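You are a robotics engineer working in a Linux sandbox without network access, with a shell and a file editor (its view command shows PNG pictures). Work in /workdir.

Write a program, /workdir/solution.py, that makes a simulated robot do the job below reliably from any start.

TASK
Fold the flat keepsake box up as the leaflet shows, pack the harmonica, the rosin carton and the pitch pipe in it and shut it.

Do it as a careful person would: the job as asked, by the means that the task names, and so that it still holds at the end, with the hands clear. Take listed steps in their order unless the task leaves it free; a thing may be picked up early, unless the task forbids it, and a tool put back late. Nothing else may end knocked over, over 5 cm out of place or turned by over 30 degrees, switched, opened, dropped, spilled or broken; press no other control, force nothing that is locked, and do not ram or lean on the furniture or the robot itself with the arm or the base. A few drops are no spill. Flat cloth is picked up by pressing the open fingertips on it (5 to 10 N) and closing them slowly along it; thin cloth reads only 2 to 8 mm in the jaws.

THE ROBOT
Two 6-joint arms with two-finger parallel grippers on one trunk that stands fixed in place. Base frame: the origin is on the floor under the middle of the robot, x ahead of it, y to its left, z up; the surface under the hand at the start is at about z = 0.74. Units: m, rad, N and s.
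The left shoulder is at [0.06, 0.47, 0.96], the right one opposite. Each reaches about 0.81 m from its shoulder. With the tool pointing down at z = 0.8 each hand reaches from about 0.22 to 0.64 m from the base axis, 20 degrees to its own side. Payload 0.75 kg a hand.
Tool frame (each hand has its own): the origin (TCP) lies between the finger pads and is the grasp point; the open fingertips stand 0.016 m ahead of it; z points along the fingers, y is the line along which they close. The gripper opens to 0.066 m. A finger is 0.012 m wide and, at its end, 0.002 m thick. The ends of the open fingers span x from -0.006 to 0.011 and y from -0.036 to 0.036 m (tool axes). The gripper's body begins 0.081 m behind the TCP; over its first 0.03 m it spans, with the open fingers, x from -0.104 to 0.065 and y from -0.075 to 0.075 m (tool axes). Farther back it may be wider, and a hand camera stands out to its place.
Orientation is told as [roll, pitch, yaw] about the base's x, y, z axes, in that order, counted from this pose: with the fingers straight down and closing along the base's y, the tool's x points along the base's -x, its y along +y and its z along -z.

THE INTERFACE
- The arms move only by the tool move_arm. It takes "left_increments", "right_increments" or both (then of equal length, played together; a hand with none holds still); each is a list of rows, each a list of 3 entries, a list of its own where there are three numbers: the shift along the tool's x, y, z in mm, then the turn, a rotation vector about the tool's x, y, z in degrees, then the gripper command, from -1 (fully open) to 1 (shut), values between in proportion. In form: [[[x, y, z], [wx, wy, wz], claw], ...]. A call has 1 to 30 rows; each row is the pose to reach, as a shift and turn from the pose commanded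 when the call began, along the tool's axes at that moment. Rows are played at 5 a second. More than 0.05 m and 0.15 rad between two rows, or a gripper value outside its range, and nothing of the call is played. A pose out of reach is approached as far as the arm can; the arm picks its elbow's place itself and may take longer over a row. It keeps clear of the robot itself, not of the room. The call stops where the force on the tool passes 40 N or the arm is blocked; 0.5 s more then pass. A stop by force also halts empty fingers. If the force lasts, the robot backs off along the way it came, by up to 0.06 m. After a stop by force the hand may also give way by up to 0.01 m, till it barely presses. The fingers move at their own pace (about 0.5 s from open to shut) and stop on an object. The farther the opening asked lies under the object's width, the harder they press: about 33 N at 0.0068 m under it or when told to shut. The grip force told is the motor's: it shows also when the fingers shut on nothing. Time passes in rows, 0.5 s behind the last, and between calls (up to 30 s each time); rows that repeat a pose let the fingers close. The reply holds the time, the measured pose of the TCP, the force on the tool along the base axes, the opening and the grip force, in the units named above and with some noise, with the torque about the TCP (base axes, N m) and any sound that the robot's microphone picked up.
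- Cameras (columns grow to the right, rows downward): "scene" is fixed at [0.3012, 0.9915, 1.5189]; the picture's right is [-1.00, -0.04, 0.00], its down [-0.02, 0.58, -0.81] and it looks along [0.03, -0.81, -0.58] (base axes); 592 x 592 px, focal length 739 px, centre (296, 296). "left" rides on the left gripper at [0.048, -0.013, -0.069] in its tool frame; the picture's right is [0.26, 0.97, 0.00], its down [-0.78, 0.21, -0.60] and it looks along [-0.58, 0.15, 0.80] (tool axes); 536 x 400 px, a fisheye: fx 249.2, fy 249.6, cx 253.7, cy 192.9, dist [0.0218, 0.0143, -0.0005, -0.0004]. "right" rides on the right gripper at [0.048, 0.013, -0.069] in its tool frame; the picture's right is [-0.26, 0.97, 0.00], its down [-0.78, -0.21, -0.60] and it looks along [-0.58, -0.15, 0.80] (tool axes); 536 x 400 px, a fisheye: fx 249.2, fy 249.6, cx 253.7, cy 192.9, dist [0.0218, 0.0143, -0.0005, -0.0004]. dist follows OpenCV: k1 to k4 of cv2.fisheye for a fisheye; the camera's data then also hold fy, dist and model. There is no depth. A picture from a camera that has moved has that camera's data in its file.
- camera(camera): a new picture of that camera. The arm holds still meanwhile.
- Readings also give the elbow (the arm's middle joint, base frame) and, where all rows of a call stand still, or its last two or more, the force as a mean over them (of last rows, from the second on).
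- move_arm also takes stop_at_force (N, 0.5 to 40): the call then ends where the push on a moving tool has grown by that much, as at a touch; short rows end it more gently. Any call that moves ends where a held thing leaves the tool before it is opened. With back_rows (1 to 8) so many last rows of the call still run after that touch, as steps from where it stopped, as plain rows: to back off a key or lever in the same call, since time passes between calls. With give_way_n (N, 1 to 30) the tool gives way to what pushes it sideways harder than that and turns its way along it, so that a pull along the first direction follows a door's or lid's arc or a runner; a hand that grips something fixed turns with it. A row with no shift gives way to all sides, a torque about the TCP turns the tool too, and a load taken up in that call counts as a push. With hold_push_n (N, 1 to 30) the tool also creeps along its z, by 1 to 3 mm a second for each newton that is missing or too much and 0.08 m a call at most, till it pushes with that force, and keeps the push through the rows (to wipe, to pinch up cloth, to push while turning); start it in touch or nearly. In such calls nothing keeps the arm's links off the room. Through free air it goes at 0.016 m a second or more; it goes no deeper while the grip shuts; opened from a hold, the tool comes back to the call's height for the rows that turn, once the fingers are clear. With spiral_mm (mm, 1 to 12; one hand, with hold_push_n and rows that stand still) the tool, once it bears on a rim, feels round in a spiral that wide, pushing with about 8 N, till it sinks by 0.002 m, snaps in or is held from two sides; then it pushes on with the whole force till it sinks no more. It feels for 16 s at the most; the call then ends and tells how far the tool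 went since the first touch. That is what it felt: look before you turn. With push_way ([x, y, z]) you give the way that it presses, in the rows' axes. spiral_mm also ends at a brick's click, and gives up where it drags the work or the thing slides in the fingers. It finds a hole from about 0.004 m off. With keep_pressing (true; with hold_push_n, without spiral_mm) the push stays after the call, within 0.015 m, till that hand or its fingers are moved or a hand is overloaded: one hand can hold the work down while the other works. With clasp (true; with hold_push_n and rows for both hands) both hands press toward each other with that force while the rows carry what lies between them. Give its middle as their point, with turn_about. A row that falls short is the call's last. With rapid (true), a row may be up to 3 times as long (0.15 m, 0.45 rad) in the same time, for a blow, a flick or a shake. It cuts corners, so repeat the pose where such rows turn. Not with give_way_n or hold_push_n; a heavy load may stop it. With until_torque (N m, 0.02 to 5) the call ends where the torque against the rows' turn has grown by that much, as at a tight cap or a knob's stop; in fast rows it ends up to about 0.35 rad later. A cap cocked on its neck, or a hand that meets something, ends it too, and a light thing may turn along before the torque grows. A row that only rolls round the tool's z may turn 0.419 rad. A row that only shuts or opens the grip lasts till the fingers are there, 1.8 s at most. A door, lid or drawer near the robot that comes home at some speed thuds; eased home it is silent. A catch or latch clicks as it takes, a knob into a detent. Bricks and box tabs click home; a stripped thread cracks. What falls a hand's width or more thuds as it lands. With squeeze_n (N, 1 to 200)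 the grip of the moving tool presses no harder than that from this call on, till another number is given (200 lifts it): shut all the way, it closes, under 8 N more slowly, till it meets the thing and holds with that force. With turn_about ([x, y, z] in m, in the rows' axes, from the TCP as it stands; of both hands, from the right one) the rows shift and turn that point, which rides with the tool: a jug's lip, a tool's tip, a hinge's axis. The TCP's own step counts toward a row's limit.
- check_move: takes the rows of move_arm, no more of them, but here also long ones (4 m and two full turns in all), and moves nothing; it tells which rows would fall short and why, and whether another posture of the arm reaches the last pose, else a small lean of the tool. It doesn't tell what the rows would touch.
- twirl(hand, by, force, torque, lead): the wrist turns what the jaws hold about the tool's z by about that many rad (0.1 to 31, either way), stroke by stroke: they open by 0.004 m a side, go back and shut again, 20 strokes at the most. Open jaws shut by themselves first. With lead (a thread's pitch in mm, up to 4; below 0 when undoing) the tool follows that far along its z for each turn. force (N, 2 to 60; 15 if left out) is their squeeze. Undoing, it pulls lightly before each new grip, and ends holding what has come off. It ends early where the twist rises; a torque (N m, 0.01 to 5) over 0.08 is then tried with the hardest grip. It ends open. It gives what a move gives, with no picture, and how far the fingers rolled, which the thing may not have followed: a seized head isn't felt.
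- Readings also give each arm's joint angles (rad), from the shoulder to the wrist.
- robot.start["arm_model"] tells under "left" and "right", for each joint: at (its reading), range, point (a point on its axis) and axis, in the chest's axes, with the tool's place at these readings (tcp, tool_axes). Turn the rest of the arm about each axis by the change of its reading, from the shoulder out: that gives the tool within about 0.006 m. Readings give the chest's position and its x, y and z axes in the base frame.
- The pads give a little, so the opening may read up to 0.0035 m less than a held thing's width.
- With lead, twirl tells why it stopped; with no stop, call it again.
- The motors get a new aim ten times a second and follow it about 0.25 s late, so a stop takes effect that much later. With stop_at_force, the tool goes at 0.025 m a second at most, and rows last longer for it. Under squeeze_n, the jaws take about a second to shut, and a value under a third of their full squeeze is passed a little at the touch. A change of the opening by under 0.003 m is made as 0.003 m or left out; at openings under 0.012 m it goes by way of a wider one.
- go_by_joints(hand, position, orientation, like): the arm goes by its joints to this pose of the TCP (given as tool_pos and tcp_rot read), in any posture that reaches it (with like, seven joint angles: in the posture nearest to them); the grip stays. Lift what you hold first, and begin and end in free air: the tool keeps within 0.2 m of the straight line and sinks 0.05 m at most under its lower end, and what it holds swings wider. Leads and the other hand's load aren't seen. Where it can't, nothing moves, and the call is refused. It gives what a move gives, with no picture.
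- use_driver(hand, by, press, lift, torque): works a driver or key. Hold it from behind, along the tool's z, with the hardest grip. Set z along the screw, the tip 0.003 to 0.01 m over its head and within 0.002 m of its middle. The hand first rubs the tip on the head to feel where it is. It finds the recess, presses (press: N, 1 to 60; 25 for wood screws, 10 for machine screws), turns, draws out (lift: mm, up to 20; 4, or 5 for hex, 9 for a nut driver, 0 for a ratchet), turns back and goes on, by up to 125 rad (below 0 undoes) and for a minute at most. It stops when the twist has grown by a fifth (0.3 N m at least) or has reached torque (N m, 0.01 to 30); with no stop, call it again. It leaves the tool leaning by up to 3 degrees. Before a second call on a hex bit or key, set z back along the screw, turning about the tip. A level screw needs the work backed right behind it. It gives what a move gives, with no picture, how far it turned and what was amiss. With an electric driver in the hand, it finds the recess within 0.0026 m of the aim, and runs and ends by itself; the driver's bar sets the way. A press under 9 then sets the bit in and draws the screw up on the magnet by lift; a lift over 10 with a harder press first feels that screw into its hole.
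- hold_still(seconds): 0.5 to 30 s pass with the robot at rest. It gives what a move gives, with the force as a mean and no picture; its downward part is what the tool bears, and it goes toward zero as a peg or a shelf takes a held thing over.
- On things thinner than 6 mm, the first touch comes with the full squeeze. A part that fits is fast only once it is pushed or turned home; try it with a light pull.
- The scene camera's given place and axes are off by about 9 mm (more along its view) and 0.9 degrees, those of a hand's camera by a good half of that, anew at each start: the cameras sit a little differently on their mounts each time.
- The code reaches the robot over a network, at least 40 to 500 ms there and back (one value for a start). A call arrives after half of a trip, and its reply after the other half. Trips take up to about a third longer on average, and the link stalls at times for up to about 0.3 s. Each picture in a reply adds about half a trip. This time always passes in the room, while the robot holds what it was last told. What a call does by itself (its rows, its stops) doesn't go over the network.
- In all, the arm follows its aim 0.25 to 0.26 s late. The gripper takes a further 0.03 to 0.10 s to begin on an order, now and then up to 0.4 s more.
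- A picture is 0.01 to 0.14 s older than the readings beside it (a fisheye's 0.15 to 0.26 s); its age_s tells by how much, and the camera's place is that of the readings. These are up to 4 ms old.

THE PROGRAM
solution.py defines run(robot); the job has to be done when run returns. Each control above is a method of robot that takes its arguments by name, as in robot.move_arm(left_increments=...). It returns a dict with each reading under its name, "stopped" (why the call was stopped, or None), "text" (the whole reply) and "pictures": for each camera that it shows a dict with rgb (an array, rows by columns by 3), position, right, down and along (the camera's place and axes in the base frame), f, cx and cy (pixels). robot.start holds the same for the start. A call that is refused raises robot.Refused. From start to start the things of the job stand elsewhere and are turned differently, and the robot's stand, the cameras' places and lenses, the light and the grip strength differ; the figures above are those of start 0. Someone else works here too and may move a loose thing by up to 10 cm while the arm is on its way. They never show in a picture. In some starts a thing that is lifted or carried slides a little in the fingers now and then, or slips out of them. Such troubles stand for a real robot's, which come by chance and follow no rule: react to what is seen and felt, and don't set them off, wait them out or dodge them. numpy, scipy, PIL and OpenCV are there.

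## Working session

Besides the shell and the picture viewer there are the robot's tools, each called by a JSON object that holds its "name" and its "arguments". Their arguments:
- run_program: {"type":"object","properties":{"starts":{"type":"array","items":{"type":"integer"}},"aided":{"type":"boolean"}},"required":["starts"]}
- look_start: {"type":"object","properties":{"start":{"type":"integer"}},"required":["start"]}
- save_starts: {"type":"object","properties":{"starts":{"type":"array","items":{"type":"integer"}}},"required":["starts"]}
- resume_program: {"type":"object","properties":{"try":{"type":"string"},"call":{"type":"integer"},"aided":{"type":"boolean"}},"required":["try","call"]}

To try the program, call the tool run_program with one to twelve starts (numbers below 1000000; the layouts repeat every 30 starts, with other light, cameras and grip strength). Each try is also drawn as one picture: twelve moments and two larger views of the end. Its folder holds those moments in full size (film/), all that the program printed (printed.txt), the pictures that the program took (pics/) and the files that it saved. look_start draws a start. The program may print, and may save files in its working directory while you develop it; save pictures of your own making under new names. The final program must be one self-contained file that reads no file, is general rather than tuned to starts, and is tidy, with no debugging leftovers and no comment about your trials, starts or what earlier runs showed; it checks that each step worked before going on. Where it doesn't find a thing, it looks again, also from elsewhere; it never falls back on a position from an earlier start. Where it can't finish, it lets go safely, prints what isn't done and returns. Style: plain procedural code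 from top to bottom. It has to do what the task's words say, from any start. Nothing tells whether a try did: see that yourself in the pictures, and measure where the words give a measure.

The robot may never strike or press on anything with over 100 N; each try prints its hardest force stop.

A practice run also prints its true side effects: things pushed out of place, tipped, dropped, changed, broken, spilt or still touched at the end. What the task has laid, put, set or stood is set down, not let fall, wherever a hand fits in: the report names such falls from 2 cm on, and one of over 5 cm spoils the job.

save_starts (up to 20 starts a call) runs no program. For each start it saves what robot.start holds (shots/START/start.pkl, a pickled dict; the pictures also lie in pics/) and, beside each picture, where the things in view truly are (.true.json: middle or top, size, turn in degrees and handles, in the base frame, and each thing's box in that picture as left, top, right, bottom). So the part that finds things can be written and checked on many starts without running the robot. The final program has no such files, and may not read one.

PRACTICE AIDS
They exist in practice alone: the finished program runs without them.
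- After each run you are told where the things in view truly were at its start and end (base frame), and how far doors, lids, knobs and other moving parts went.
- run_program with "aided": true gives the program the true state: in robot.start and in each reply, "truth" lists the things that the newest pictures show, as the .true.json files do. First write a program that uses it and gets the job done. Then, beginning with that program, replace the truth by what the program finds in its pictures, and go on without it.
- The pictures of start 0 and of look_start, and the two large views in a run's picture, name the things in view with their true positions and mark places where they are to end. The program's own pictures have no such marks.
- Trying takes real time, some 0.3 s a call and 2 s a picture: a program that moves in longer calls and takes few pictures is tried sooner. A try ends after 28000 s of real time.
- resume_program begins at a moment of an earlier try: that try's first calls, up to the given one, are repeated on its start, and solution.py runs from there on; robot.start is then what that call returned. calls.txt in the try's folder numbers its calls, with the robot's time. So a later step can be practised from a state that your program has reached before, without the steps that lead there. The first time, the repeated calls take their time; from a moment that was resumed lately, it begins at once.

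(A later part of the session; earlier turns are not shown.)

{"name": "run_program", "arguments": {"starts": [7,24,9,29,12,3], "aided": true}}

```text
start 7: the program ran to its end; ended at 1714 s after 996 calls; force stops 1, the hardest at 40 N; side effects: none; picture: runs/065_start7/film.png
truly, at the start (base frame, m): flat keepsake box middle [0.469, -0.229, 0.741], turned 178.0 degrees; harmonica middle [0.629, 0.1, 0.749], turned -113.0 degrees; flat keepsake box inside top [0.469, -0.231, 0.743], turned 178.0 degrees; rosin carton middle [0.551, 0.075, 0.749], turned -156.0 degrees; pitch pipe middle [0.663, 0.234, 0.748], turned 153.0 degrees; flat keepsake box right side middle [0.352, -0.226, 0.741], turned to 0.0 degrees (shut 90.0, open 0.0); flat keepsake box right front ear middle [0.356, -0.104, 0.741], turned to -0.0 degrees (shut 90.0, open 0.0); flat keepsake box front wall middle [0.473, -0.107, 0.741], turned to -0.0 degrees (shut 90.0, open 0.0); flat keepsake box wall top middle [0.473, -0.078, 0.741], turned to -0.0 degrees (shut 90.0, open 0.0); flat keepsake box right back ear middle [0.349, -0.348, 0.741], turned to 0.0 degrees (shut 90.0, open 0.0); flat keepsake box inner wall middle [0.474, -0.05, 0.741], turned to 0.0 degrees (shut 90.0, open 0.0); folded recital t-shirt middle [0.509, 0.893, 0.792], turned -90.0 degrees; flat keepsake box back wall middle [0.466, -0.352, 0.741], turned to -0.0 degrees (shut 90.0, open 0.0); folded recital t-shirt middle [0.51, 0.888, 0.771], turned -89.0 degrees; flat keepsake box left side middle [0.586, -0.233, 0.741], turned to 0.0 degrees (shut 90.0, open 0.0); folded recital t-shirt middle [0.51, 0.894, 0.75], turned -91.0 degrees
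truly, at the end (base frame, m): flat keepsake box middle [0.311, -0.149, 0.741], turned -176.0 degrees; harmonica middle [0.629, 0.1, 0.749], turned -113.0 degrees; flat keepsake box inside top [0.312, -0.15, 0.743], turned -176.0 degrees; rosin carton middle [0.551, 0.075, 0.749], turned -156.0 degrees; pitch pipe middle [0.663, 0.234, 0.748], turned 153.0 degrees; flat keepsake box inner wall middle [0.304, -0.024, 0.804], turned to 58.9 degrees (shut 90.0, open 0.0); flat keepsake box right front ear middle [0.242, -0.057, 0.768], turned to 84.4 degrees (shut 90.0, open 0.0); flat keepsake box right side middle [0.219, -0.155, 0.767], turned to 87.9 degrees (shut 90.0, open 0.0); flat keepsake box wall top middle [0.303, -0.013, 0.779], turned to 18.4 degrees (shut 90.0, open 0.0); flat keepsake box front wall middle [0.304, -0.034, 0.759], turned to 42.9 degrees (shut 90.0, open 0.0); flat keepsake box right back ear middle [0.253, -0.243, 0.768], turned to 95.3 degrees (shut 90.0, open 0.0); flat keepsake box left side middle [0.407, -0.143, 0.767], turned to 81.3 degrees (shut 90.0, open 0.0); flat keepsake box left back ear middle [0.384, -0.235, 0.771], turned to 95.2 degrees (shut 90.0, open 0.0); flat keepsake box left front ear middle [0.414, -0.024, 0.764], turned to -31.4 degrees (shut 90.0, open 0.0); flat keepsake box back wall middle [0.319, -0.271, 0.741], turned to -0.0 degrees (shut 90.0, open 0.0); flat keepsake box lid middle [0.327, -0.388, 0.741], turned to 0.0 degrees (shut 90.0, open 0.0)
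truly, parts that move: flat keepsake box right side turns from 90 (shut) to 0 (open) degrees: 0 at the start, 0 to 151.5 on the way, 87.9 at the end; flat keepsake box right front ear turns from 90 (shut) to 0 (open) degrees: -0 at the start, -49.5 to 152.8 on the way, 84.4 at the end; flat keepsake box front wall turns from 90 (shut) to 0 (open) degrees: -0 at the start, -7.5 to 90.1 on the way, 42.9 at the end; flat keepsake box wall top turns from 90 (shut) to 0 (open) degrees: -0 at the start, -0.9 to 76.1 on the way, 18.4 at the end; flat keepsake box right back ear turns from 90 (shut) to 0 (open) degrees: 0 at the start, -49.4 to 172 on the way, 95.3 at the end; flat keepsake box inner wall turns from 90 (shut) to 0 (open) degrees: 0 at the start, -0.5 to 120 on the way, 58.9 at the end; flat keepsake box back wall turns from 90 (shut) to 0 (open) degrees: -0 at the start, -3.1 to 1.7 on the way, -0 at the end; flat keepsake box left side turns from 90 (shut) to 0 (open) degrees: 0 at the start, 0 to 158.4 on the way, 81.3 at the end
FAILED front RuntimeError('the tabs of the inner wall do not stay in their slots')

start 24: the program ran to its end; ended at 404 s after 218 calls; force stops 0; side effects: none; picture: runs/065_start24/film.png
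truly, at the start (base frame, m): flat keepsake box middle [0.404, -0.26, 0.741], turned 149.0 degrees; harmonica middle [0.514, 0.024, 0.749], turned 46.0 degrees; flat keepsake box inside top [0.403, -0.261, 0.743], turned 149.0 degrees; rosin carton middle [0.311, -0.008, 0.749], turned -177.0 degrees; pitch pipe middle [0.417, 0.154, 0.748], turned -145.0 degrees; flat keepsake box right side middle [0.303, -0.2, 0.741], turned to 0.0 degrees (shut 90.0, open 0.0); flat keepsake box right back ear middle [0.241, -0.304, 0.741], turned to 0.0 degrees (shut 90.0, open 0.0); flat keepsake box right front ear middle [0.366, -0.095, 0.741], turned to -0.0 degrees (shut 90.0, open 0.0); flat keepsake box back wall middle [0.341, -0.365, 0.741], turned to -0.0 degrees (shut 90.0, open 0.0); flat keepsake box front wall middle [0.466, -0.155, 0.741], turned to -0.0 degrees (shut 90.0, open 0.0); flat keepsake box wall top middle [0.481, -0.13, 0.741], turned to -0.0 degrees (shut 90.0, open 0.0); flat keepsake box left side middle [0.504, -0.32, 0.741], turned to 0.0 degrees (shut 90.0, open 0.0); flat keepsake box inner wall middle [0.495, -0.105, 0.741], turned to -0.0 degrees (shut 90.0, open 0.0); flat keepsake box left back ear middle [0.442, -0.424, 0.741], turned to 0.0 degrees (shut 90.0, open 0.0); flat keepsake box left front ear middle [0.567, -0.214, 0.741], turned to -0.0 degrees (shut 90.0, open 0.0); flat keepsake box right lid wing middle [0.187, -0.413, 0.741], turned to 0.0 degrees (shut 90.0, open 0.0)
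truly, at the end (base frame, m): flat keepsake box middle [0.373, -0.183, 0.742], turned 151.0 degrees; harmonica middle [0.299, 0.227, 0.749], turned -91.0 degrees; flat keepsake box inside top [0.372, -0.185, 0.743], turned 151.0 degrees; rosin carton middle [0.421, 0.289, 0.749], turned 90.0 degrees; pitch pipe middle [0.407, 0.168, 0.748], turned -143.0 degrees; flat keepsake box left side middle [0.475, -0.241, 0.742], turned to 0.0 degrees (shut 90.0, open 0.0); flat keepsake box back wall middle [0.313, -0.29, 0.741], turned to -0.0 degrees (shut 90.0, open 0.0); flat keepsake box left back ear middle [0.416, -0.347, 0.742], turned to 0.0 degrees (shut 90.0, open 0.0); flat keepsake box front wall middle [0.433, -0.077, 0.742], turned to 0.0 degrees (shut 90.0, open 0.0); flat keepsake box left front ear middle [0.535, -0.134, 0.742], turned to 0.0 degrees (shut 90.0, open 0.0); flat keepsake box right side middle [0.271, -0.126, 0.742], turned to 0.0 degrees (shut 90.0, open 0.0); flat keepsake box right back ear middle [0.212, -0.232, 0.742], turned to 0.1 degrees (shut 90.0, open 0.0); flat keepsake box wall top middle [0.447, -0.052, 0.742], turned to -0.0 degrees (shut 90.0, open 0.0); flat keepsake box lid middle [0.256, -0.392, 0.741], turned to 0.0 degrees (shut 90.0, open 0.0); flat keepsake box left lid wing middle [0.348, -0.447, 0.742], turned to 0.0 degrees (shut 90.0, open 0.0); flat keepsake box inner wall middle [0.461, -0.027, 0.742], turned to 0.0 degrees (shut 90.0, open 0.0)
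truly, parts that move: flat keepsake box right side turns from 90 (shut) to 0 (open) degrees: 0 at the start, 0 to 0 on the way, 0 at the end; flat keepsake box right back ear turns from 90 (shut) to 0 (open) degrees: 0 at the start, 0 to 0.1 on the way, 0.1 at the end; flat keepsake box right front ear turns from 90 (shut) to 0 (open) degrees: -0 at the start, -0 to -0 on the way, 0 at the end; flat keepsake box back wall turns from 90 (shut) to 0 (open) degrees: -0 at the start, -0 to -0 on the way, -0 at the end; flat keepsake box front wall turns from 90 (shut) to 0 (open) degrees: -0 at the start, -0 to -0 on the way, 0 at the end; flat keepsake box wall top turns from 90 (shut) to 0 (open) degrees: -0 at the start, -0 to -0 on the way, -0 at the end; flat keepsake box left side turns from 90 (shut) to 0 (open) degrees: 0 at the start, 0 to 0 on the way, 0 at the end; flat keepsake box inner wall turns from 90 (shut) to 0 (open) degrees: -0 at the start, -0 to -0 on the way, 0 at the end
FAILED far RuntimeError('the box could not be moved into place')

start 9: the program ran to its end; ended at 545 s after 357 calls; force stops 0; side effects: none; picture: runs/065_start9/film.png
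truly, at the start (base frame, m): flat keepsake box middle [0.266, -0.166, 0.741], turned -176.0 degrees; harmonica middle [0.488, 0.268, 0.749], turned -59.0 degrees; flat keepsake box inside top [0.266, -0.167, 0.743], turned -176.0 degrees; rosin carton middle [0.448, 0.147, 0.749], turned 127.0 degrees; pitch pipe middle [0.295, 0.222, 0.748], turned 163.0 degrees; flat keepsake box left front ear middle [0.374, -0.035, 0.741], turned to -0.0 degrees (shut 90.0, open 0.0); flat keepsake box left side middle [0.383, -0.158, 0.741], turned to 0.0 degrees (shut 90.0, open 0.0); flat keepsake box front wall middle [0.257, -0.044, 0.741], turned to -0.0 degrees (shut 90.0, open 0.0); flat keepsake box wall top middle [0.255, -0.015, 0.741], turned to -0.0 degrees (shut 90.0, open 0.0); flat keepsake box inner wall middle [0.253, 0.013, 0.741], turned to 0.0 degrees (shut 90.0, open 0.0); box leaflet middle [0.609, -0.117, 0.873], turned -89.0 degrees; flat keepsake box left back ear middle [0.391, -0.279, 0.741], turned to 0.0 degrees (shut 90.0, open 0.0); flat keepsake box right side middle [0.149, -0.174, 0.741], turned to 0.0 degrees (shut 90.0, open 0.0); flat keepsake box back wall middle [0.274, -0.288, 0.741], turned to -0.0 degrees (shut 90.0, open 0.0); flat keepsake box right back ear middle [0.157, -0.295, 0.741], turned to 0.0 degrees (shut 90.0, open 0.0); flat keepsake box left lid wing middle [0.389, -0.4, 0.741], turned to 0.0 degrees (shut 90.0, open 0.0)
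truly, at the end (base frame, m): flat keepsake box middle [0.346, -0.173, 0.742], turned 173.0 degrees; harmonica middle [0.488, 0.268, 0.749], turned -59.0 degrees; flat keepsake box inside top [0.346, -0.174, 0.743], turned 173.0 degrees; rosin carton middle [0.448, 0.147, 0.749], turned 127.0 degrees; pitch pipe middle [0.295, 0.222, 0.748], turned 163.0 degrees; flat keepsake box left side middle [0.457, -0.186, 0.757], turned to 38.2 degrees (shut 90.0, open 0.0); flat keepsake box left back ear middle [0.442, -0.307, 0.757], turned to 0.0 degrees (shut 90.0, open 0.0); flat keepsake box back wall middle [0.332, -0.294, 0.741], turned to -0.0 degrees (shut 90.0, open 0.0); flat keepsake box left front ear middle [0.472, -0.065, 0.757], turned to 0.0 degrees (shut 90.0, open 0.0); box leaflet middle [0.609, -0.117, 0.873], turned -89.0 degrees; flat keepsake box front wall middle [0.361, -0.051, 0.742], turned to 0.0 degrees (shut 90.0, open 0.0); flat keepsake box right side middle [0.23, -0.159, 0.742], turned to 0.0 degrees (shut 90.0, open 0.0); flat keepsake box right back ear middle [0.215, -0.28, 0.742], turned to 0.0 degrees (shut 90.0, open 0.0); flat keepsake box wall top middle [0.364, -0.023, 0.742], turned to -0.0 degrees (shut 90.0, open 0.0); flat keepsake box lid middle [0.317, -0.41, 0.741], turned to 0.0 degrees (shut 90.0, open 0.0); flat keepsake box inner wall middle [0.368, 0.005, 0.742], turned to -0.0 degrees (shut 90.0, open 0.0)
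truly, parts that move: flat keepsake box left front ear turns from 90 (shut) to 0 (open) degrees: -0 at the start, -0 to -0 on the way, 0 at the end; flat keepsake box left side turns from 90 (shut) to 0 (open) degrees: 0 at the start, 0 to 72.4 on the way, 38.2 at the end; flat keepsake box front wall turns from 90 (shut) to 0 (open) degrees: -0 at the start, -0 to 0.1 on the way, 0 at the end; flat keepsake box wall top turns from 90 (shut) to 0 (open) degrees: -0 at the start, -0 to -0 on the way, -0 at the end; flat keepsake box inner wall turns from 90 (shut) to 0 (open) degrees: 0 at the start, 0 to 0 on the way, -0 at the end; flat keepsake box left back ear turns from 90 (shut) to 0 (open) degrees: 0 at the start, 0 to 0 on the way, 0 at the end; flat keepsake box right side turns from 90 (shut) to 0 (open) degrees: 0 at the start, 0 to 0 on the way, 0 at the end; flat keepsake box back wall turns from 90 (shut) to 0 (open) degrees: -0 at the start, -0 to -0 on the way, -0 at the end
FAILED far RuntimeError('the box could not be moved into place')

start 29: the program ran to its end; ended at 343 s after 209 calls; force stops 0; side effects: none; picture: runs/065_start29/film.png
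truly, at the start (base frame, m): flat keepsake box middle [0.396, -0.224, 0.741], turned 149.0 degrees; harmonica middle [0.529, 0.191, 0.749], turned -8.0 degrees; flat keepsake box inside top [0.395, -0.226, 0.743], turned 149.0 degrees; rosin carton middle [0.288, 0.107, 0.749], turned 131.0 degrees; pitch pipe middle [0.398, 0.121, 0.748], turned -25.0 degrees; flat keepsake box left side middle [0.496, -0.284, 0.741], turned to 0.0 degrees (shut 90.0, open 0.0); flat keepsake box back wall middle [0.333, -0.33, 0.741], turned to -0.0 degrees (shut 90.0, open 0.0); flat keepsake box left back ear middle [0.434, -0.389, 0.741], turned to 0.0 degrees (shut 90.0, open 0.0); flat keepsake box front wall middle [0.458, -0.119, 0.741], turned to -0.0 degrees (shut 90.0, open 0.0); flat keepsake box right side middle [0.295, -0.165, 0.741], turned to 0.0 degrees (shut 90.0, open 0.0); flat keepsake box left front ear middle [0.559, -0.179, 0.741], turned to -0.0 degrees (shut 90.0, open 0.0); flat keepsake box wall top middle [0.473, -0.094, 0.741], turned to -0.0 degrees (shut 90.0, open 0.0); flat keepsake box right back ear middle [0.233, -0.269, 0.741], turned to 0.0 degrees (shut 90.0, open 0.0); flat keepsake box inner wall middle [0.487, -0.07, 0.741], turned to 0.0 degrees (shut 90.0, open 0.0); flat keepsake box right front ear middle [0.357, -0.059, 0.741], turned to -0.0 degrees (shut 90.0, open 0.0); flat keepsake box lid middle [0.273, -0.43, 0.741], turned to 0.0 degrees (shut 90.0, open 0.0)
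truly, at the end (base frame, m): flat keepsake box middle [0.36, -0.176, 0.742], turned 154.0 degrees; harmonica middle [0.529, 0.191, 0.749], turned -8.0 degrees; flat keepsake box inside top [0.359, -0.178, 0.743], turned 154.0 degrees; rosin carton middle [0.299, 0.209, 0.749], turned 90.0 degrees; pitch pipe middle [0.418, 0.27, 0.748], turned -55.0 degrees; flat keepsake box left side middle [0.465, -0.228, 0.742], turned to 0.0 degrees (shut 90.0, open 0.0); flat keepsake box left back ear middle [0.412, -0.337, 0.742], turned to 0.0 degrees (shut 90.0, open 0.0); flat keepsake box back wall middle [0.306, -0.286, 0.741], turned to -0.0 degrees (shut 90.0, open 0.0); flat keepsake box left front ear middle [0.519, -0.117, 0.742], turned to 0.0 degrees (shut 90.0, open 0.0); flat keepsake box front wall middle [0.413, -0.066, 0.742], turned to 0.0 degrees (shut 90.0, open 0.0); flat keepsake box right side middle [0.255, -0.125, 0.742], turned to 0.0 degrees (shut 90.0, open 0.0); flat keepsake box wall top middle [0.426, -0.04, 0.742], turned to 0.0 degrees (shut 90.0, open 0.0); flat keepsake box right back ear middle [0.201, -0.235, 0.742], turned to 0.0 degrees (shut 90.0, open 0.0); flat keepsake box left lid wing middle [0.35, -0.441, 0.742], turned to 0.0 degrees (shut 90.0, open 0.0); flat keepsake box lid middle [0.255, -0.391, 0.741], turned to 0.0 degrees (shut 90.0, open 0.0); flat keepsake box inner wall middle [0.438, -0.015, 0.742], turned to -0.0 degrees (shut 90.0, open 0.0)
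truly, parts that move: flat keepsake box left side turns from 90 (shut) to 0 (open) degrees: 0 at the start, 0 to 0 on the way, 0 at the end; flat keepsake box back wall turns from 90 (shut) to 0 (open) degrees: -0 at the start, -0 to -0 on the way, -0 at the end; flat keepsake box left back ear turns from 90 (shut) to 0 (open) degrees: 0 at the start, 0 to 0 on the way, 0 at the end; flat keepsake box front wall turns from 90 (shut) to 0 (open) degrees: -0 at the start, -0 to -0 on the way, 0 at the end; flat keepsake box right side turns from 90 (shut) to 0 (open) degrees: 0 at the start, 0 to 0 on the way, 0 at the end; flat keepsake box left front ear turns from 90 (shut) to 0 (open) degrees: -0 at the start, -0 to -0 on the way, 0 at the end; flat keepsake box wall top turns from 90 (shut) to 0 (open) degrees: -0 at the start, -0 to -0 on the way, 0 at the end; flat keepsake box right back ear turns from 90 (shut) to 0 (open) degrees: 0 at the start, 0 to 0 on the way, 0 at the end
FAILED far RuntimeError('the box could not be moved into place')

start 12: the program ran to its end; ended at 259 s after 176 calls; force stops 0; side effects: none; picture: runs/065_start12/film.png
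truly, at the start (base frame, m): flat keepsake box middle [0.31, -0.047, 0.741], turned -146.0 degrees; harmonica middle [0.48, 0.153, 0.749], turned 68.0 degrees; flat keepsake box inside top [0.311, -0.049, 0.743], turned -146.0 degrees; rosin carton middle [0.387, 0.316, 0.749], turned 28.0 degrees; pitch pipe middle [0.274, 0.313, 0.748], turned 2.0 degrees; flat keepsake box left side middle [0.407, 0.019, 0.741], turned to 0.0 degrees (shut 90.0, open 0.0); flat keepsake box back wall middle [0.378, -0.148, 0.741], turned to -0.0 degrees (shut 90.0, open 0.0); flat keepsake box left back ear middle [0.475, -0.082, 0.741], turned to 0.0 degrees (shut 90.0, open 0.0); flat keepsake box front wall middle [0.241, 0.054, 0.741], turned to -0.0 degrees (shut 90.0, open 0.0); flat keepsake box right side middle [0.213, -0.113, 0.741], turned to 0.0 degrees (shut 90.0, open 0.0); flat keepsake box left front ear middle [0.338, 0.12, 0.741], turned to -0.0 degrees (shut 90.0, open 0.0); flat keepsake box wall top middle [0.225, 0.078, 0.741], turned to -0.0 degrees (shut 90.0, open 0.0); flat keepsake box right back ear middle [0.281, -0.214, 0.741], turned to 0.0 degrees (shut 90.0, open 0.0); flat keepsake box inner wall middle [0.209, 0.101, 0.741], turned to 0.0 degrees (shut 90.0, open 0.0); flat keepsake box right front ear middle [0.144, -0.011, 0.741], turned to -0.0 degrees (shut 90.0, open 0.0); flat keepsake box lid middle [0.444, -0.245, 0.741], turned to 0.0 degrees (shut 90.0, open 0.0)
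truly, at the end (base frame, m): flat keepsake box middle [0.331, -0.173, 0.742], turned -149.0 degrees; harmonica middle [0.48, 0.153, 0.749], turned 68.0 degrees; flat keepsake box inside top [0.332, -0.174, 0.743], turned -149.0 degrees; rosin carton middle [0.387, 0.316, 0.749], turned 28.0 degrees; pitch pipe middle [0.274, 0.313, 0.748], turned 2.0 degrees; flat keepsake box back wall middle [0.394, -0.278, 0.741], turned to -0.0 degrees (shut 90.0, open 0.0); flat keepsake box left back ear middle [0.494, -0.217, 0.742], turned to 0.0 degrees (shut 90.0, open 0.0); flat keepsake box left side middle [0.431, -0.112, 0.742], turned to 0.0 degrees (shut 90.0, open 0.0); flat keepsake box right back ear middle [0.294, -0.338, 0.742], turned to 0.0 degrees (shut 90.0, open 0.0); flat keepsake box lid middle [0.455, -0.378, 0.741], turned to 0.0 degrees (shut 90.0, open 0.0); flat keepsake box right side middle [0.231, -0.234, 0.742], turned to 0.0 degrees (shut 90.0, open 0.0); flat keepsake box left lid wing middle [0.548, -0.325, 0.742], turned to 0.0 degrees (shut 90.0, open 0.0); box leaflet middle [0.675, -0.151, 0.873], turned -76.0 degrees; flat keepsake box front wall middle [0.268, -0.068, 0.742], turned to 0.0 degrees (shut 90.0, open 0.0); flat keepsake box right lid wing middle [0.365, -0.436, 0.742], turned to 0.0 degrees (shut 90.0, open 0.0); flat keepsake box left front ear middle [0.368, -0.008, 0.742], turned to 0.0 degrees (shut 90.0, open 0.0)
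truly, parts that move: flat keepsake box left side turns from 90 (shut) to 0 (open) degrees: 0 at the start, 0 to 0 on the way, 0 at the end; flat keepsake box back wall turns from 90 (shut) to 0 (open) degrees: -0 at the start, -0 to -0 on the way, -0 at the end; flat keepsake box left back ear turns from 90 (shut) to 0 (open) degrees: 0 at the start, 0 to 0 on the way, 0 at the end; flat keepsake box front wall turns from 90 (shut) to 0 (open) degrees: -0 at the start, -0 to -0 on the way, 0 at the end; flat keepsake box right side turns from 90 (shut) to 0 (open) degrees: 0 at the start, 0 to 0 on the way, 0 at the end; flat keepsake box left front ear turns from 90 (shut) to 0 (open) degrees: -0 at the start, -0 to -0 on the way, 0 at the end; flat keepsake box wall top turns from 90 (shut) to 0 (open) degrees: -0 at the start, -0 to -0 on the way, -0 at the end; flat keepsake box right back ear turns from 90 (shut) to 0 (open) degrees: 0 at the start, 0 to 0 on the way, 0 at the end
FAILED far RuntimeError('the box could not be moved into place')

start 3: the program ran to its end; ended at 233 s after 158 calls; force stops 0; side effects: none; picture: runs/065_start3/film.png
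truly, at the start (base frame, m): flat keepsake box middle [0.394, -0.153, 0.741], turned -174.0 degrees; harmonica middle [0.548, 0.129, 0.749], turned -175.0 degrees; flat keepsake box inside top [0.394, -0.155, 0.743], turned -174.0 degrees; rosin carton middle [0.328, 0.147, 0.749], turned 12.0 degrees; pitch pipe middle [0.407, 0.17, 0.748], turned 77.0 degrees; flat keepsake box right side middle [0.277, -0.166, 0.741], turned to 0.0 degrees (shut 90.0, open 0.0); flat keepsake box inner wall middle [0.374, 0.025, 0.741], turned to 0.0 degrees (shut 90.0, open 0.0); flat keepsake box wall top middle [0.377, -0.003, 0.741], turned to -0.0 degrees (shut 90.0, open 0.0); flat keepsake box right front ear middle [0.264, -0.044, 0.741], turned to -0.0 degrees (shut 90.0, open 0.0); flat keepsake box front wall middle [0.38, -0.032, 0.741], turned to -0.0 degrees (shut 90.0, open 0.0); flat keepsake box right back ear middle [0.29, -0.287, 0.741], turned to 0.0 degrees (shut 90.0, open 0.0); flat keepsake box back wall middle [0.407, -0.275, 0.741], turned to -0.0 degrees (shut 90.0, open 0.0); flat keepsake box left side middle [0.51, -0.141, 0.741], turned to 0.0 degrees (shut 90.0, open 0.0); flat keepsake box left front ear middle [0.497, -0.019, 0.741], turned to -0.0 degrees (shut 90.0, open 0.0); flat keepsake box left back ear middle [0.523, -0.262, 0.741], turned to 0.0 degrees (shut 90.0, open 0.0); flat keepsake box right lid wing middle [0.313, -0.406, 0.741], turned to 0.0 degrees (shut 90.0, open 0.0)
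truly, at the end (base frame, m): flat keepsake box middle [0.353, -0.172, 0.741], turned -175.0 degrees; harmonica middle [0.548, 0.129, 0.749], turned -175.0 degrees; flat keepsake box inside top [0.353, -0.173, 0.743], turned -175.0 degrees; rosin carton middle [0.328, 0.147, 0.749], turned 12.0 degrees; pitch pipe middle [0.407, 0.17, 0.748], turned 77.0 degrees; flat keepsake box back wall middle [0.363, -0.293, 0.741], turned to -0.0 degrees (shut 90.0, open 0.0); flat keepsake box left side middle [0.47, -0.162, 0.742], turned to 0.0 degrees (shut 90.0, open 0.0); flat keepsake box left back ear middle [0.48, -0.283, 0.742], turned to 0.0 degrees (shut 90.0, open 0.0); flat keepsake box right side middle [0.236, -0.182, 0.742], turned to 0.0 degrees (shut 90.0, open 0.0); flat keepsake box right back ear middle [0.247, -0.303, 0.742], turned to 0.0 degrees (shut 90.0, open 0.0); flat keepsake box front wall middle [0.342, -0.05, 0.742], turned to 0.0 degrees (shut 90.0, open 0.0); flat keepsake box left front ear middle [0.459, -0.039, 0.742], turned to 0.0 degrees (shut 90.0, open 0.0); flat keepsake box lid middle [0.373, -0.41, 0.741], turned to 0.0 degrees (shut 90.0, open 0.0); flat keepsake box wall top middle [0.34, -0.021, 0.742], turned to 0.0 degrees (shut 90.0, open 0.0); flat keepsake box left lid wing middle [0.48, -0.404, 0.742], turned to 0.0 degrees (shut 90.0, open 0.0); flat keepsake box right front ear middle [0.226, -0.06, 0.742], turned to 0.0 degrees (shut 90.0, open 0.0)
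truly, parts that move: flat keepsake box right side turns from 90 (shut) to 0 (open) degrees: 0 at the start, 0 to 0 on the way, 0 at the end; flat keepsake box inner wall turns from 90 (shut) to 0 (open) degrees: 0 at the start, 0 to 0 on the way, 0 at the end; flat keepsake box wall top turns from 90 (shut) to 0 (open) degrees: -0 at the start, -0 to -0 on the way, 0 at the end; flat keepsake box right front ear turns from 90 (shut) to 0 (open) degrees: -0 at the start, -0 to -0 on the way, 0 at the end; flat keepsake box front wall turns from 90 (shut) to 0 (open) degrees: -0 at the start, -0 to -0 on the way, 0 at the end; flat keepsake box right back ear turns from 90 (shut) to 0 (open) degrees: 0 at the start, 0 to 0 on the way, 0 at the end; flat keepsake box back wall turns from 90 (shut) to 0 (open) degrees: -0 at the start, -0 to -0 on the way, -0 at the end; flat keepsake box left side turns from 90 (shut) to 0 (open) degrees: 0 at the start, 0 to 0 on the way, 0 at the end
FAILED far RuntimeError('the box could not be moved into place')
```

```bash
cd /workdir; cut -c1-210 runs/065_start12/notes.txt | head -40; echo; cut -c1-200 runs/065_start24/notes.txt | head -50
```

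```text
[79 113s 107s] fit arms [0.3 0.2 0.1 0.2 0.4 0.7 0.6 0.4 0.2 0.5 0.2 0.2 0.3 0.2 0.2 0.3 0.4 0.2] [-16.587   6.28  -17.105  59.557  28.544 -22.956   0.368   2.44    1.967  -0.071   0.747  -0.786   2.776  -2.876
  -4.215   0.572   1.006]
[79 113s 107s] CHECKPOINT calibrate
[94 135s 129s] survey harmonica 0.82792616 [0.477 0.151 0.74 ]
[94 135s 129s] survey rosin carton 0.83898556 [0.387 0.316 0.74 ]
[94 135s 130s] survey pitch pipe 0.7335565 [0.273 0.313 0.74 ]
[98 144s 139s] look 0.91 [ 0.309 -0.049 34.222] [-1.306 -2.294  0.222] 
[98 144s 139s] CHECKPOINT room
[108 160s 160s] look 0.14 [ 0.386 -0.174 17.08 ] [ 44.343 -15.386 -15.92 ] 
[111 163s 164s] look 0.95 [ 0.341 -0.161 32.894] [-0.947 -1.866 -0.106] 
[121 179s 183s] look 0.13 [ 0.385 -0.183 16.864] [ 45.649 -15.711 -16.136] 
[124 182s 187s] look 0.94 [ 0.339 -0.169 32.714] [-0.101 -1.784 -0.286] 
[134 199s 206s] look 0.13 [ 0.379 -0.187 16.872] [ 43.2   -16.695 -16.128] 
[137 202s 209s] look 0.94 [ 0.335 -0.173 32.712] [-0.945 -2.663 -0.288] 
[147 218s 226s] look 0.13 [ 0.38  -0.188 16.598] [ 46.036 -16.178 -15.402] 
[150 221s 229s] look 0.94 [ 0.333 -0.174 32.043] [-0.985 -2.121  0.043] 
[160 237s 245s] look 0.12 [ 0.379 -0.189 16.128] [ 45.824 -16.164 -15.872] 
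[163 240s 247s] look 0.94 [ 0.333 -0.175 31.655] [-0.456 -2.255 -0.345] 
[173 256s 267s] look 0.12 [ 0.362 -0.184 20.487] [ 31.422 -10.854 -10.513] 
[176 259s 270s] look 0.93 [ 0.33  -0.176 31.182] [-0.515 -2.723  0.182] 
Traceback (most recent call last):
  File "solution.py", line 1629, in stages
    try: f()
         ~^^
  File "solution.py", line 1623, in <lambda>
    STAGES = [('calibrate', calibrate), ('room', make_room), ('far', lambda: crease('far side')), ('near', lambda: crease('near side')), ('ears', fold_ears), ('front', close_front),
                                                                             ~~~~~~^^^^^^^^^^^^
  File "solution.py", line 1146, in crease
    bring_box(name, slack)
    ~~~~~~~~~^^^^^^^^^^^^^
  File "solution.py", line 1030, in bring_box
    raise RuntimeError('the box could not be moved into place')
RuntimeError: the box could not be moved into place


[79 131s 120s] fit arms [0.4 0.1 0.3 0.3 0.5 0.6 0.3 0.3 0.3 0.2 0.2 0.1 0.1 0.2 0.2 0.2 0.2 0.2 0.2] [-17.471   0.388   0.533  14.237  13.583 -44.019   0.143   1.498   0.525  -0.2    -0.004   0.078  
  -0.71   -3.811  -2.649]
[79 131s 120s] CHECKPOINT calibrate
[94 158s 150s] survey harmonica 0.79488885 [0.516 0.034 0.74 ]
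[94 158s 150s] survey rosin carton 0.8443534 [ 0.315 -0.005  0.74 ]
[94 158s 150s] survey pitch pipe 0.81948966 [0.417 0.16  0.74 ]
[97 166s 157s] hover harmonica 0.7367898 [0.516 0.031 0.74 ] [0.514, 0.024, 0.749]
[102 181s 175s] drawn [ 4.2 -4.3 11.2] [-1.766  2.113  2.93 ]
[106 190s 186s] hover harmonica 0.8216069 [0.422 0.125 0.74 ] [0.419, 0.118, 0.749]
[109 194s 192s] closer harmonica 0.6000563 [-2. -1.  0.]
[113 202s 201s] grip harmonica w 26.4
[118 219s 227s] carried harmonica True w 26.4
[123 231s 236s] hover rosin carton 0.8894118 [ 0.315 -0.005  0.74 ] [0.311, -0.008, 0.749]
[126 235s 240s] closer rosin carton 0.77488035 [1. 1. 0.]
[130 243s 246s] grip rosin carton w 33.4
[134 255s 259s] carried rosin carton True w 33.4
[140 268s 273s] look 0.92 [  0.409  -0.255 -30.309] [4.901 5.117 0.691] 
[140 268s 273s] CHECKPOINT room
[150 287s 302s] look 0.14 [  0.379  -0.186 -18.594] [-7.467 10.824 11.406] 
[153 291s 305s] look 0.94 [  0.391  -0.191 -30.028] [ 5.48   5.661 -0.028] 
[163 310s 327s] look 0.15 [  0.371  -0.177 -18.324] [-8.945 10.957 11.676] 
[166 313s 331s] look 0.95 [  0.385  -0.183 -29.388] [5.199 5.144 0.612] 
[176 332s 350s] look 0.16 [  0.371  -0.175 -18.471] [-8.411 10.9   11.529] 
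[179 336s 353s] look 0.95 [  0.384  -0.182 -29.276] [4.927 3.922 0.724] 
[189 355s 374s] look 0.15 [  0.368  -0.173 -18.481] [-7.256 11.652 10.519] 
[192 358s 379s] look 0.95 [  0.379  -0.18  -29.008] [ 4.499  4.546 -0.008] 
[202 377s 401s] look 0.17 [  0.369  -0.168 -18.058] [-4.625 15.631 10.942] 
[205 381s 404s] look 0.95 [  0.379  -0.18  -28.819] [5.283 4.42  0.181] 
[215 400s 423s] look 0.14 [  0.368  -0.17  -18.112] [-4.925 13.359 10.888] 
[218 403s 427s] look 0.95 [  0.378  -0.179 -28.755] [4.9   3.967 0.245] 
Traceback (most recent call last):
  File "solution.py", line 1629, in stages
    try: f()
         ~^^
  File "solution.py", line 1623, in <lambda>
    STAGES = [('calibrate', calibrate), ('room', make_room), ('far', lambda: crease('far side')), ('near', lambda: crease('near side')), ('ears', fold_ears), ('front', close_front),
                                                                             ~~~~~~^^^^^^^^^^^^
  File "solution.py", line 1146, in crease
    bring_box(name, slack)
    ~~~~~~~~~^^^^^^^^^^^^^
  File "solution.py", line 1030, in bring_box
    raise RuntimeError('the box could not be moved into place')
RuntimeError: the box could not be moved into place
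```

```bash
cd /workdir; grep -v "^   roll\|survey" runs/065_start7/notes.txt | cut -c1-190 | head -130
```

```text
[79 113s 106s] fit arms [0.2 0.5 0.3 0.5 0.4 0.4 0.4 0.2 0.4 0.3 0.2 0.2 0.2 0.1 0.2 0.3 0.5 0.2] [ -9.634  -7.14   13.96   41.91  -11.133  28.428   0.248   0.104   2.352  -0.027  -0.125   0
  -5.712  -4.996  -0.609]
[79 113s 106s] CHECKPOINT calibrate
[98 143s 140s] look 0.94 [ 0.467 -0.233 -2.011] [-2.05  -4.003 -0.011] 
[98 143s 140s] CHECKPOINT room
[108 159s 161s] look 0.94 [ 0.368 -0.183 -1.877] [-2.245 -2.249  0.123] 
[118 173s 178s] look 0.94 [ 0.353 -0.175 -1.193] [-1.414 -2.224 -0.193] 
[131 191s 202s] stroke far side rest 0 behind 9 lean 15 w 52 reached 0/150 SLIP  true 2.600
[140 209s 219s] look 0.98 [ 0.35  -0.176 -1.5  ] [-2.699 -2.846 -0.5  ] farS=2~1.6/3 farFE=1~2.0/0 farBE=-1~2.0/0
[158 234s 252s] stroke far side rest 2 behind 8 lean 39 w 48 reached 0/150 SLIP  true 42.300
[167 252s 271s] look 0.97 [ 0.344 -0.176 -2.839] [-2.336 -2.516 -0.839] farS=18~1.5/18 farFE=1~1.9/0 farBE=-1~2.1/0
[185 279s 309s] stroke far side rest 18 behind 10 lean 50 w 46 reached 0/150   true 66.100
[194 297s 328s] look 0.97 [ 0.333 -0.177 -5.068] [-2.192 -2.69  -0.068] farS=33~1.1/33 farFE=1~1.6/0 farBE=0~2.2/0
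[217 327s 372s] stroke far side rest 33 behind 15 lean 50 w 9 reached 0/150   true 137.100
[226 345s 391s] look 0.95 [ 0.329 -0.177 -5.282] [-1.55  -2.251 -0.282] farS=71~0.9/73 farFE=1~1.7/-1 farBE=3~1.9/-1
[237 366s 411s] look 0.93 [ 0.357 -0.171  0.313] [-2.14  -3.261 -0.687] 
[257 393s 452s] stroke far side rest 72 behind 41 lean 50 w 22 reached 152/150   true 147.300
[266 411s 469s] look 0.89 [ 0.351 -0.171  0.559] [-5.559 -2.085 -0.441] farS=77~0.5/82 farBE=-2~1.8/-10 farFE=-1~1.0/-10
   ODD 285 ['stopped in row 3 (right hand): the held thing left the tool; the commanded pose is now the measured one'] [[-0.7, 0.5, 0.5], [-1.2, -0.5, 3.6]]
[287 442s 507s] stroke far side rest 77 behind 45 lean 50 w 18 reached 162/162   true 158.400
[296 460s 525s] look 0.70 [ 0.35  -0.172  0.392] [-2.978 -3.193 -0.608] farS=87~1.0/89 farFE=-2~1.4/-33 farBE=-1~2.2/-33
[296 460s 525s] CHECKPOINT far
[307 479s 550s] look 0.82 [ 0.407 -0.233 -0.606] [-3.845 -3.549 -0.606] 
[328 507s 588s] stroke near side rest 0 behind 9 lean 50 w 49 reached 0/150   true 56.100
[337 525s 611s] look 0.92 [ 0.409 -0.232 -0.334] [-2.383 -3.503 -0.334] nearS=27~1.3/26 nearFE=1~1.9/0 nearBE=-0~2.3/0
[359 556s 656s] stroke near side rest 27 behind 13 lean 50 w 5 reached 0/150   true 129.900
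[368 574s 674s] look 0.91 [ 0.414 -0.231  0.854] [-2.505 -4.019 -0.146] nearS=67~0.7/69 nearFE=3~1.9/0 nearBE=4~2.1/0
[390 604s 728s] stroke near side rest 67 behind 37 lean 50 w 19 reached 152/150   true 145.800
[399 622s 755s] look 0.84 [ 0.417 -0.231  0.776] [-0.458 -4.098 -1.224] nearS=80~0.9/83 nearFE=-4~1.1/-12 nearBE=-1~2.3/-12
   ODD 419 ['stopped in row 3 (right hand): the held thing left the tool; the commanded pose is now the measured one'] [[0.1, -0.4, 0.3], [2.5, 0.6, 2.2]]
   ODD 420 ['stopped in row 1 (right hand): the held thing left the tool; the commanded pose is now the measured one'] [[0.0, -0.1, 0.3], [9.1, 3.2, 2.9]]
   ODD 421 ['stopped in row 3 (right hand): the force on the tool passed its limit at 40 N (the readings are from after the stop); the commanded pose is now the measured one'] [[0.5, -0.9, -
[421 653s 809s] stroke near side rest 80 behind 46 lean 50 w 23 reached 155/157  OVER true 151.500
[430 671s 830s] look 0.79 [ 0.413 -0.232  1.846] [-3.593 -3.979 -0.154] nearS=86~0.9/88 nearFE=-0~1.6/-22 nearBE=-5~4.7/-22
[430 671s 830s] CHECKPOINT near
[441 691s 855s] look 0.80 [ 0.375 -0.259  0.254] [-3.593 -5.053 -0.746] nearBE=-5~4.0/-22
[455 721s 892s] ear far back ear w 0.0
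[461 735s 914s] ear near back ear w 2.0
[463 745s 934s]    bent 151.000 [2.882 9.052 2.72 ]
[470 761s 963s] crimp near back ear w 7.3 172.000
[476 773s 988s] ear near front ear w 2.0
[478 784s 1012s]    bent 152.800 [-1.912  4.674  1.326]
[484 797s 1036s] ear far front ear w 3.0
[486 807s 1060s]    bent -19.900 [-10.267  -2.918 -19.431]
[495 827s 1097s] look 0.92 [ 0.375 -0.254 -0.284] [-2.754  0.124 -0.284] farFE=97~10.0/-20 farBE=-20~1.3/-22
[498 835s 1107s] look 0.80 [ 0.375 -0.256  0.259] [-3.43  -1.732  0.259] farFE=97~4.0/-20 nearFE=86~6.0/79 nearBE=119~10.0/96
[512 862s 1149s] ear far back ear w 2.0
[514 872s 1178s]    bent 152.400 [-0.671 -3.425  1.104]
[521 888s 1218s] crimp far back ear w 7.9 172.000
[530 906s 1249s] look 0.78 [ 0.377 -0.253  0.058] [-1.917 -0.493 -0.942] farFE=79~10.0/-20 farBE=116~10.0/96 nearFE=86~4.0/79 nearBE=119~4.0/96
[533 914s 1257s] look 0.83 [ 0.377 -0.255  0.647] [-2.364 -1.595 -0.353] farFE=79~4.0/-20 farBE=116~4.0/96 nearFE=88~6.0/79 nearBE=118~9.4/96
[533 914s 1257s] CHECKPOINT ears
[555 946s 1306s] stroke inner wall rest 0 behind 7 lean 47 w 56 reached 0/62   true -0.500
[564 964s 1325s] look 0.89 [ 0.379 -0.261  2.06 ] [-4.233 -3.152 -0.94 ] innerW=6~2.7/0 farFE=79~4.0/-20 farBE=116~4.0/96 nearFE=87~3.9/79 nearBE=118~4.0/96
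[584 994s 1361s] stroke inner wall rest 6 behind 7 lean 47 w 55 reached 0/62   true 4.300
[593 1013s 1378s] look 0.88 [ 0.38  -0.263  2.905] [-3.876 -4.082 -1.095] innerW=11~2.4/4 farFE=79~4.0/-20 farBE=116~4.0/96 nearFE=87~3.8/79 nearBE=118~4.0/96
[613 1042s 1411s] stroke inner wall rest 11 behind 8 lean 47 w 56 reached 0/62   true 5.400
[622 1062s 1429s] look 0.91 [ 0.382 -0.262  3.175] [-3.837 -3.961 -0.825] innerW=12~2.3/5 farFE=79~4.0/-20 farBE=116~4.0/96 nearFE=87~3.8/79 nearBE=118~4.0/96
[642 1091s 1461s] stroke inner wall rest 12 behind 8 lean 47 w 56 reached 0/62   true 6.200
[651 1110s 1478s] look 0.89 [ 0.384 -0.263  3.882] [-3.933 -3.925 -1.118] innerW=13~2.3/6 farFE=79~4.0/-20 farBE=116~4.0/96 nearFE=87~3.9/79 nearBE=118~4.0/96
[671 1139s 1511s] stroke inner wall rest 13 behind 8 lean 47 w 56 reached 0/62   true 7.500
[680 1158s 1528s] look 0.89 [ 0.384 -0.263  3.956] [-4.585 -3.66  -1.044] innerW=15~2.3/8 farFE=79~4.0/-20 farBE=116~4.0/96 nearFE=86~3.8/79 nearBE=118~4.0/96
[697 1185s 1557s] stroke inner wall rest 15 behind 8 lean 47 w 55 reached 0/62   true 8.900
[706 1204s 1573s] look 0.91 [ 0.384 -0.263  4.082] [-4.801 -4.487 -0.918] innerW=15~2.2/9 farFE=79~4.0/-20 farBE=116~4.0/96 nearFE=86~3.9/79 nearBE=118~4.0/96
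[724 1232s 1603s] stroke inner wall rest 15 behind 9 lean 47 w 57 reached 0/62   true 10.600
[733 1251s 1619s] look 0.90 [ 0.386 -0.263  4.385] [-3.844 -2.918 -0.615] innerW=18~2.2/11 farFE=79~4.0/-20 farBE=116~4.0/96 nearFE=86~3.8/79 nearBE=118~4.0/96
[744 1270s 1636s] look 0.71 [ 0.316 -0.156  0.14 ] [-3.654 -0.785  0.14 ] innerW=20~1.9/11 farS=85~1.2/90 farFE=79~4.0/-20 farBE=116~4.0/96 nearFE=86~4.0/79 nearBE=118~4.0/96
[757 1291s 1656s]    roll [ 7. 33.] [2.0, 12.8, 28.5] [-0.072 -1.239  2.84 ] w 0.0
[758 1292s 1657s]    roll [20. 47.] [18.9, 16.4, 33.4] [ 1.626 -1.785  3.073] w 0.0
[759 1293s 1659s]    roll [36. 47.] [36.1, 15.3, 30.4] [2.387 0.875 0.637] w 8.6
[760 1295s 1661s]    roll [52. 47.] [56.9, 12.5, 25.5] [ 1.323 -1.22   3.366] w 19.8
[761 1296s 1663s]    roll [68. 47.] [73.4, 12.4, 25.5] [-1.153 -1.906  0.467] w 30.7
[762 1297s 1664s]    roll [85. 47.] [85.5, 14.4, 28.2] [-0.48  -0.285  1.093] w 42.6
[763 1298s 1666s]    roll [90. 59.] [89.2, 22.8, 34.2] [-0.013 -0.257  1.297] w 46.2
[764 1299s 1668s]    roll [90. 77.] [88.3, 33.3, 37.0] [-0.144 -0.725  5.13 ] w 52.8
[765 1300s 1669s]    roll [90. 95.] [86.2, 56.5, 39.2] [-0.232 -0.445 -0.071] w 56.4
[766 1302s 1672s]    roll [ 90. 113.] [86.4, 69.2, 51.9] [-0.299  2.561 -5.041] w 50.8
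[767 1303s 1673s]    roll [ 90. 131.] [87.5, 73.1, 69.1] [-1.192  3.773 -6.627] w 41.6
[768 1304s 1675s]    roll [ 90. 149.] [88.1, 74.5, 80.9] [-2.15   1.121 -5.453] w 30.4
[769 1306s 1677s]    roll [ 90. 167.] [88.9, 76.1, 93.6] [-2.968  0.205 -6.317] w 20.5
[770 1307s 1680s]    roll [ 90 180] [89.7, 69.8, 107.5] [-4.798 -1.582 -5.662] w 12.5
[771 1309s 1683s] rolled w 8.3 [90.0, 70.5, 109.7] [-15.802  93.121  13.304]
[781 1327s 1717s]    seat 8 [-0.5 -5.8  4.5] [61.403 89.971 51.332] [90.1, 68.0, 112.0]
[782 1328s 1719s]    seat 14 [-1.3 -6.4  4. ] [60.562 87.193 47.196] [90.1, 68.0, 112.0]
[783 1329s 1722s]    seat 20 [-1.  -3.7  5. ] [57.655 83.134 39.248] [90.1, 68.0, 112.0]
[784 1331s 1724s]    seat 26 [ 2.5 -0.3  4.8] [54.016 81.065 30.6  ] [90.1, 68.0, 112.0]
[785 1332s 1727s]    seat 32 [-2.9 -2.5  3.3] [52.03  77.057 22.582] [90.1, 68.0, 112.0]
[786 1333s 1729s]    seat 38 [1.8 1.2 2.9] [51.832 71.576 14.581] [90.1, 68.0, 112.0]
[787 1334s 1732s]    seat 44 [1.1 1.7 5.4] [50.685 66.026  9.2  ] [90.1, 68.0, 112.0]
[787 1334s 1732s]    seat 44 [1.1 1.7 5.4] [50.685 66.026  9.2  ] [90.1, 68.0, 112.0]
[788 1335s 1734s]    open [1.3 0.4 4.3] [52.603 63.383  7.801] [79.4, 46.1, 77.2]
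[800 1358s 1761s] look 0.82 [ 0.324 -0.138  3.241] [ 2.532  0.513 -0.759] frontW=41~2.6/45 top=89~1.9/34 innerW=90~2.0/58 farFE=90~4.0/-30 farBE=116~4.0/95 nearS=84~1.0/88 nearFE=90~4.0/85 n
[807 1375s 1774s] look 0.87 [ 0.32  -0.137  3.99 ] [-1.428  1.74  -0.01 ] frontW=48~2.1/45 innerW=51~2.7/58 farFE=90~4.0/-30 farBE=116~4.0/95 nearS=84~0.6/88 nearFE=90~4.0/85 nearBE=118~4.0/
[818 1395s 1790s] look 0.73 [ 0.316 -0.153  0.128] [-5.936  0.415  0.128] innerW=51~2.0/58 farS=80~1.4/88 farFE=90~4.0/-30 farBE=116~4.0/95 nearFE=90~4.0/84 nearBE=118~3.8/95
[831 1415s 1813s]    roll [ 53. 102.] [47.6, 39.4, 65.5] [-2.179  0.173  0.47 ] w 49.8
[832 1416s 1814s]    roll [ 66. 116.] [58.8, 44.9, 74.6] [-1.429  1.212 -0.549] w 49.8
[833 1418s 1816s]    roll [ 72. 116.] [64.7, 45.0, 74.6] [-0.84   0.134 -0.628] w 49.8
[834 1419s 1818s]    roll [ 77. 116.] [67.6, 45.3, 74.3] [0.105 0.12  0.322] w 49.8
[835 1420s 1819s]    roll [ 83. 116.] [69.7, 44.8, 73.8] [ 1.073 -0.011  2.615] w 50.2
[836 1422s 1822s]    roll [ 88. 116.] [77.2, 33.5, 82.0] [1.151 0.159 3.84 ] w 50.5
[837 1423s 1824s]    roll [ 90. 128.] [79.4, 24.0, 90.9] [ 0.839 -1.131 11.077] w 48.5
[838 1424s 1826s]    roll [ 90. 146.] [81.3, 18.5, 95.7] [ 1.054 -5.515 19.155] w 46.9
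[839 1425s 1828s]    roll [ 90. 164.] [83.2, 13.0, 100.4] [  0.667 -10.957  25.696] w 45.9
[840 1426s 1830s]    roll [ 90 180] [84.6, 6.7, 106.1] [  0.09  -16.367  29.954] w 46.2
[841 1433s 1840s] rolled w 43.6 [83.9, 6.7, 108.5] [-9.522 78.336 49.006]
[853 1456s 1864s] look 0.79 [ 0.321 -0.161 -0.375] [-0.056  2.555 -0.375] frontW=53~2.2/52 top=90~2.0/28 innerW=90~2.0/66 farFE=90~4.0/-31 farBE=116~4.0/95 nearBE=118~4.0/95
[860 1473s 1876s] look 0.87 [ 0.321 -0.162 -0.108] [ 0.337  1.692 -0.108] frontW=54~2.2/52 top=38~2.0/28 innerW=55~2.7/66 farFE=90~4.0/-31 farBE=116~4.0/95 nearS=83~0.6/88 nearBE=118~4.0/95
[872 1494s 1898s]    roll [ 61. 106.] [58.9, 33.1, 74.0] [-0.286 -0.532  0.361] w 50.2
[873 1495s 1900s]    roll [ 74. 120.] [68.2, 37.7, 81.6] [-0.117 -0.283  2.494] w 50.2
[874 1496s 1901s]    roll [ 78. 120.] [69.5, 37.8, 81.5] [ 1.193 -1.616  3.173] w 50.2
[875 1497s 1903s]    roll [ 81. 120.] [71.6, 38.0, 81.9] [ 1.244 -1.487  3.337] w 50.2
[876 1499s 1905s]    roll [ 85. 120.] [71.9, 38.2, 83.4] [ 1.924 -1.09   3.262] w 50.5
[877 1500s 1909s]    roll [ 89. 120.] [73.4, 28.7, 93.7] [2.192 1.049 3.328] w 47.5
[878 1502s 1911s]    roll [ 90. 132.] [76.2, 14.5, 108.8] [ 2.123 -1.173  6.038] w 44.9
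[879 1503s 1913s]    roll [ 90. 150.] [77.1, 13.3, 110.5] [ 1.921 -5.754  7.916] w 43.6
[880 1504s 1915s]    roll [ 90. 168.] [78.5, 11.1, 113.5] [ 0.269 -9.701  9.53 ] w 42.9
[881 1505s 1918s]    roll [ 90 180] [80.2, 5.4, 119.7] [ -2.973 -11.453  10.302] w 42.6
[882 1506s 1920s] rolled w 42.6 [80.3, 6.1, 119.2] [-13.3    82.107  29.613]
[894 1528s 1943s] look 0.80 [ 0.317 -0.171 -0.951] [ 0.171  5.475 -0.951] frontW=48~3.0/44 top=90~2.0/20 innerW=90~2.0/66 farFE=90~4.0/-33 farBE=116~4.0/95 nearFE=90~4.0/85 nearBE=118~4.0/95
[901 1545s 1955s] look 0.81 [ 0.316 -0.175 -0.754] [-0.966  0.727 -0.754] frontW=45~2.2/44 top=38~2.0/20 innerW=46~2.9/66 farFE=90~4.0/-33 farBE=116~4.0/95 nearFE=90~2.7/85 nearBE=118~4.0/95
[912 1565s 1975s] look 0.78 [ 0.314 -0.161  1.641] [-3.577  0.706 -0.359] top=37~2.0/20 innerW=46~2.0/66 farS=84~1.2/89 farFE=90~4.0/-33 farBE=116~4.0/95 nearFE=90~4.0/84 nearBE=118~4.0/95
[925 1586s 1995s]    roll [50. 97.] [45.8, 27.1, 71.8] [-2.577  0.079  0.834] w 49.8
[926 1587s 1997s]    roll [ 63. 111.] [56.1, 34.0, 82.6] [-1.625  1.291 -1.381] w 49.8
[927 1588s 1998s]    roll [ 69. 111.] [60.8, 34.0, 82.4] [-1.124  1.791 -0.334] w 49.8
[928 1589s 2000s]    roll [ 76. 111.] [66.7, 34.0, 82.4] [-0.486  1.244 -0.315] w 50.2
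[929 1591s 2001s]    roll [ 82. 111.] [70.5, 34.4, 82.3] [-0.048  0.275  0.633] w 50.2
[930 1592s 2003s]    roll [ 88. 111.] [75.6, 34.4, 83.3] [0.513 1.158 0.559] w 50.5
[931 1593s 2006s]    roll [ 90. 123.] [78.8, 20.1, 97.1] [ 0.265 -0.376  7.869] w 47.5
[932 1595s 2008s]    roll [ 90. 141.] [80.9, 11.3, 105.4] [ 0.708 -4.172 16.055] w 44.9
[933 1596s 2010s]    roll [ 90. 159.] [82.2, 7.9, 108.6] [ 0.596 -9.108 22.699] w 44.2
```

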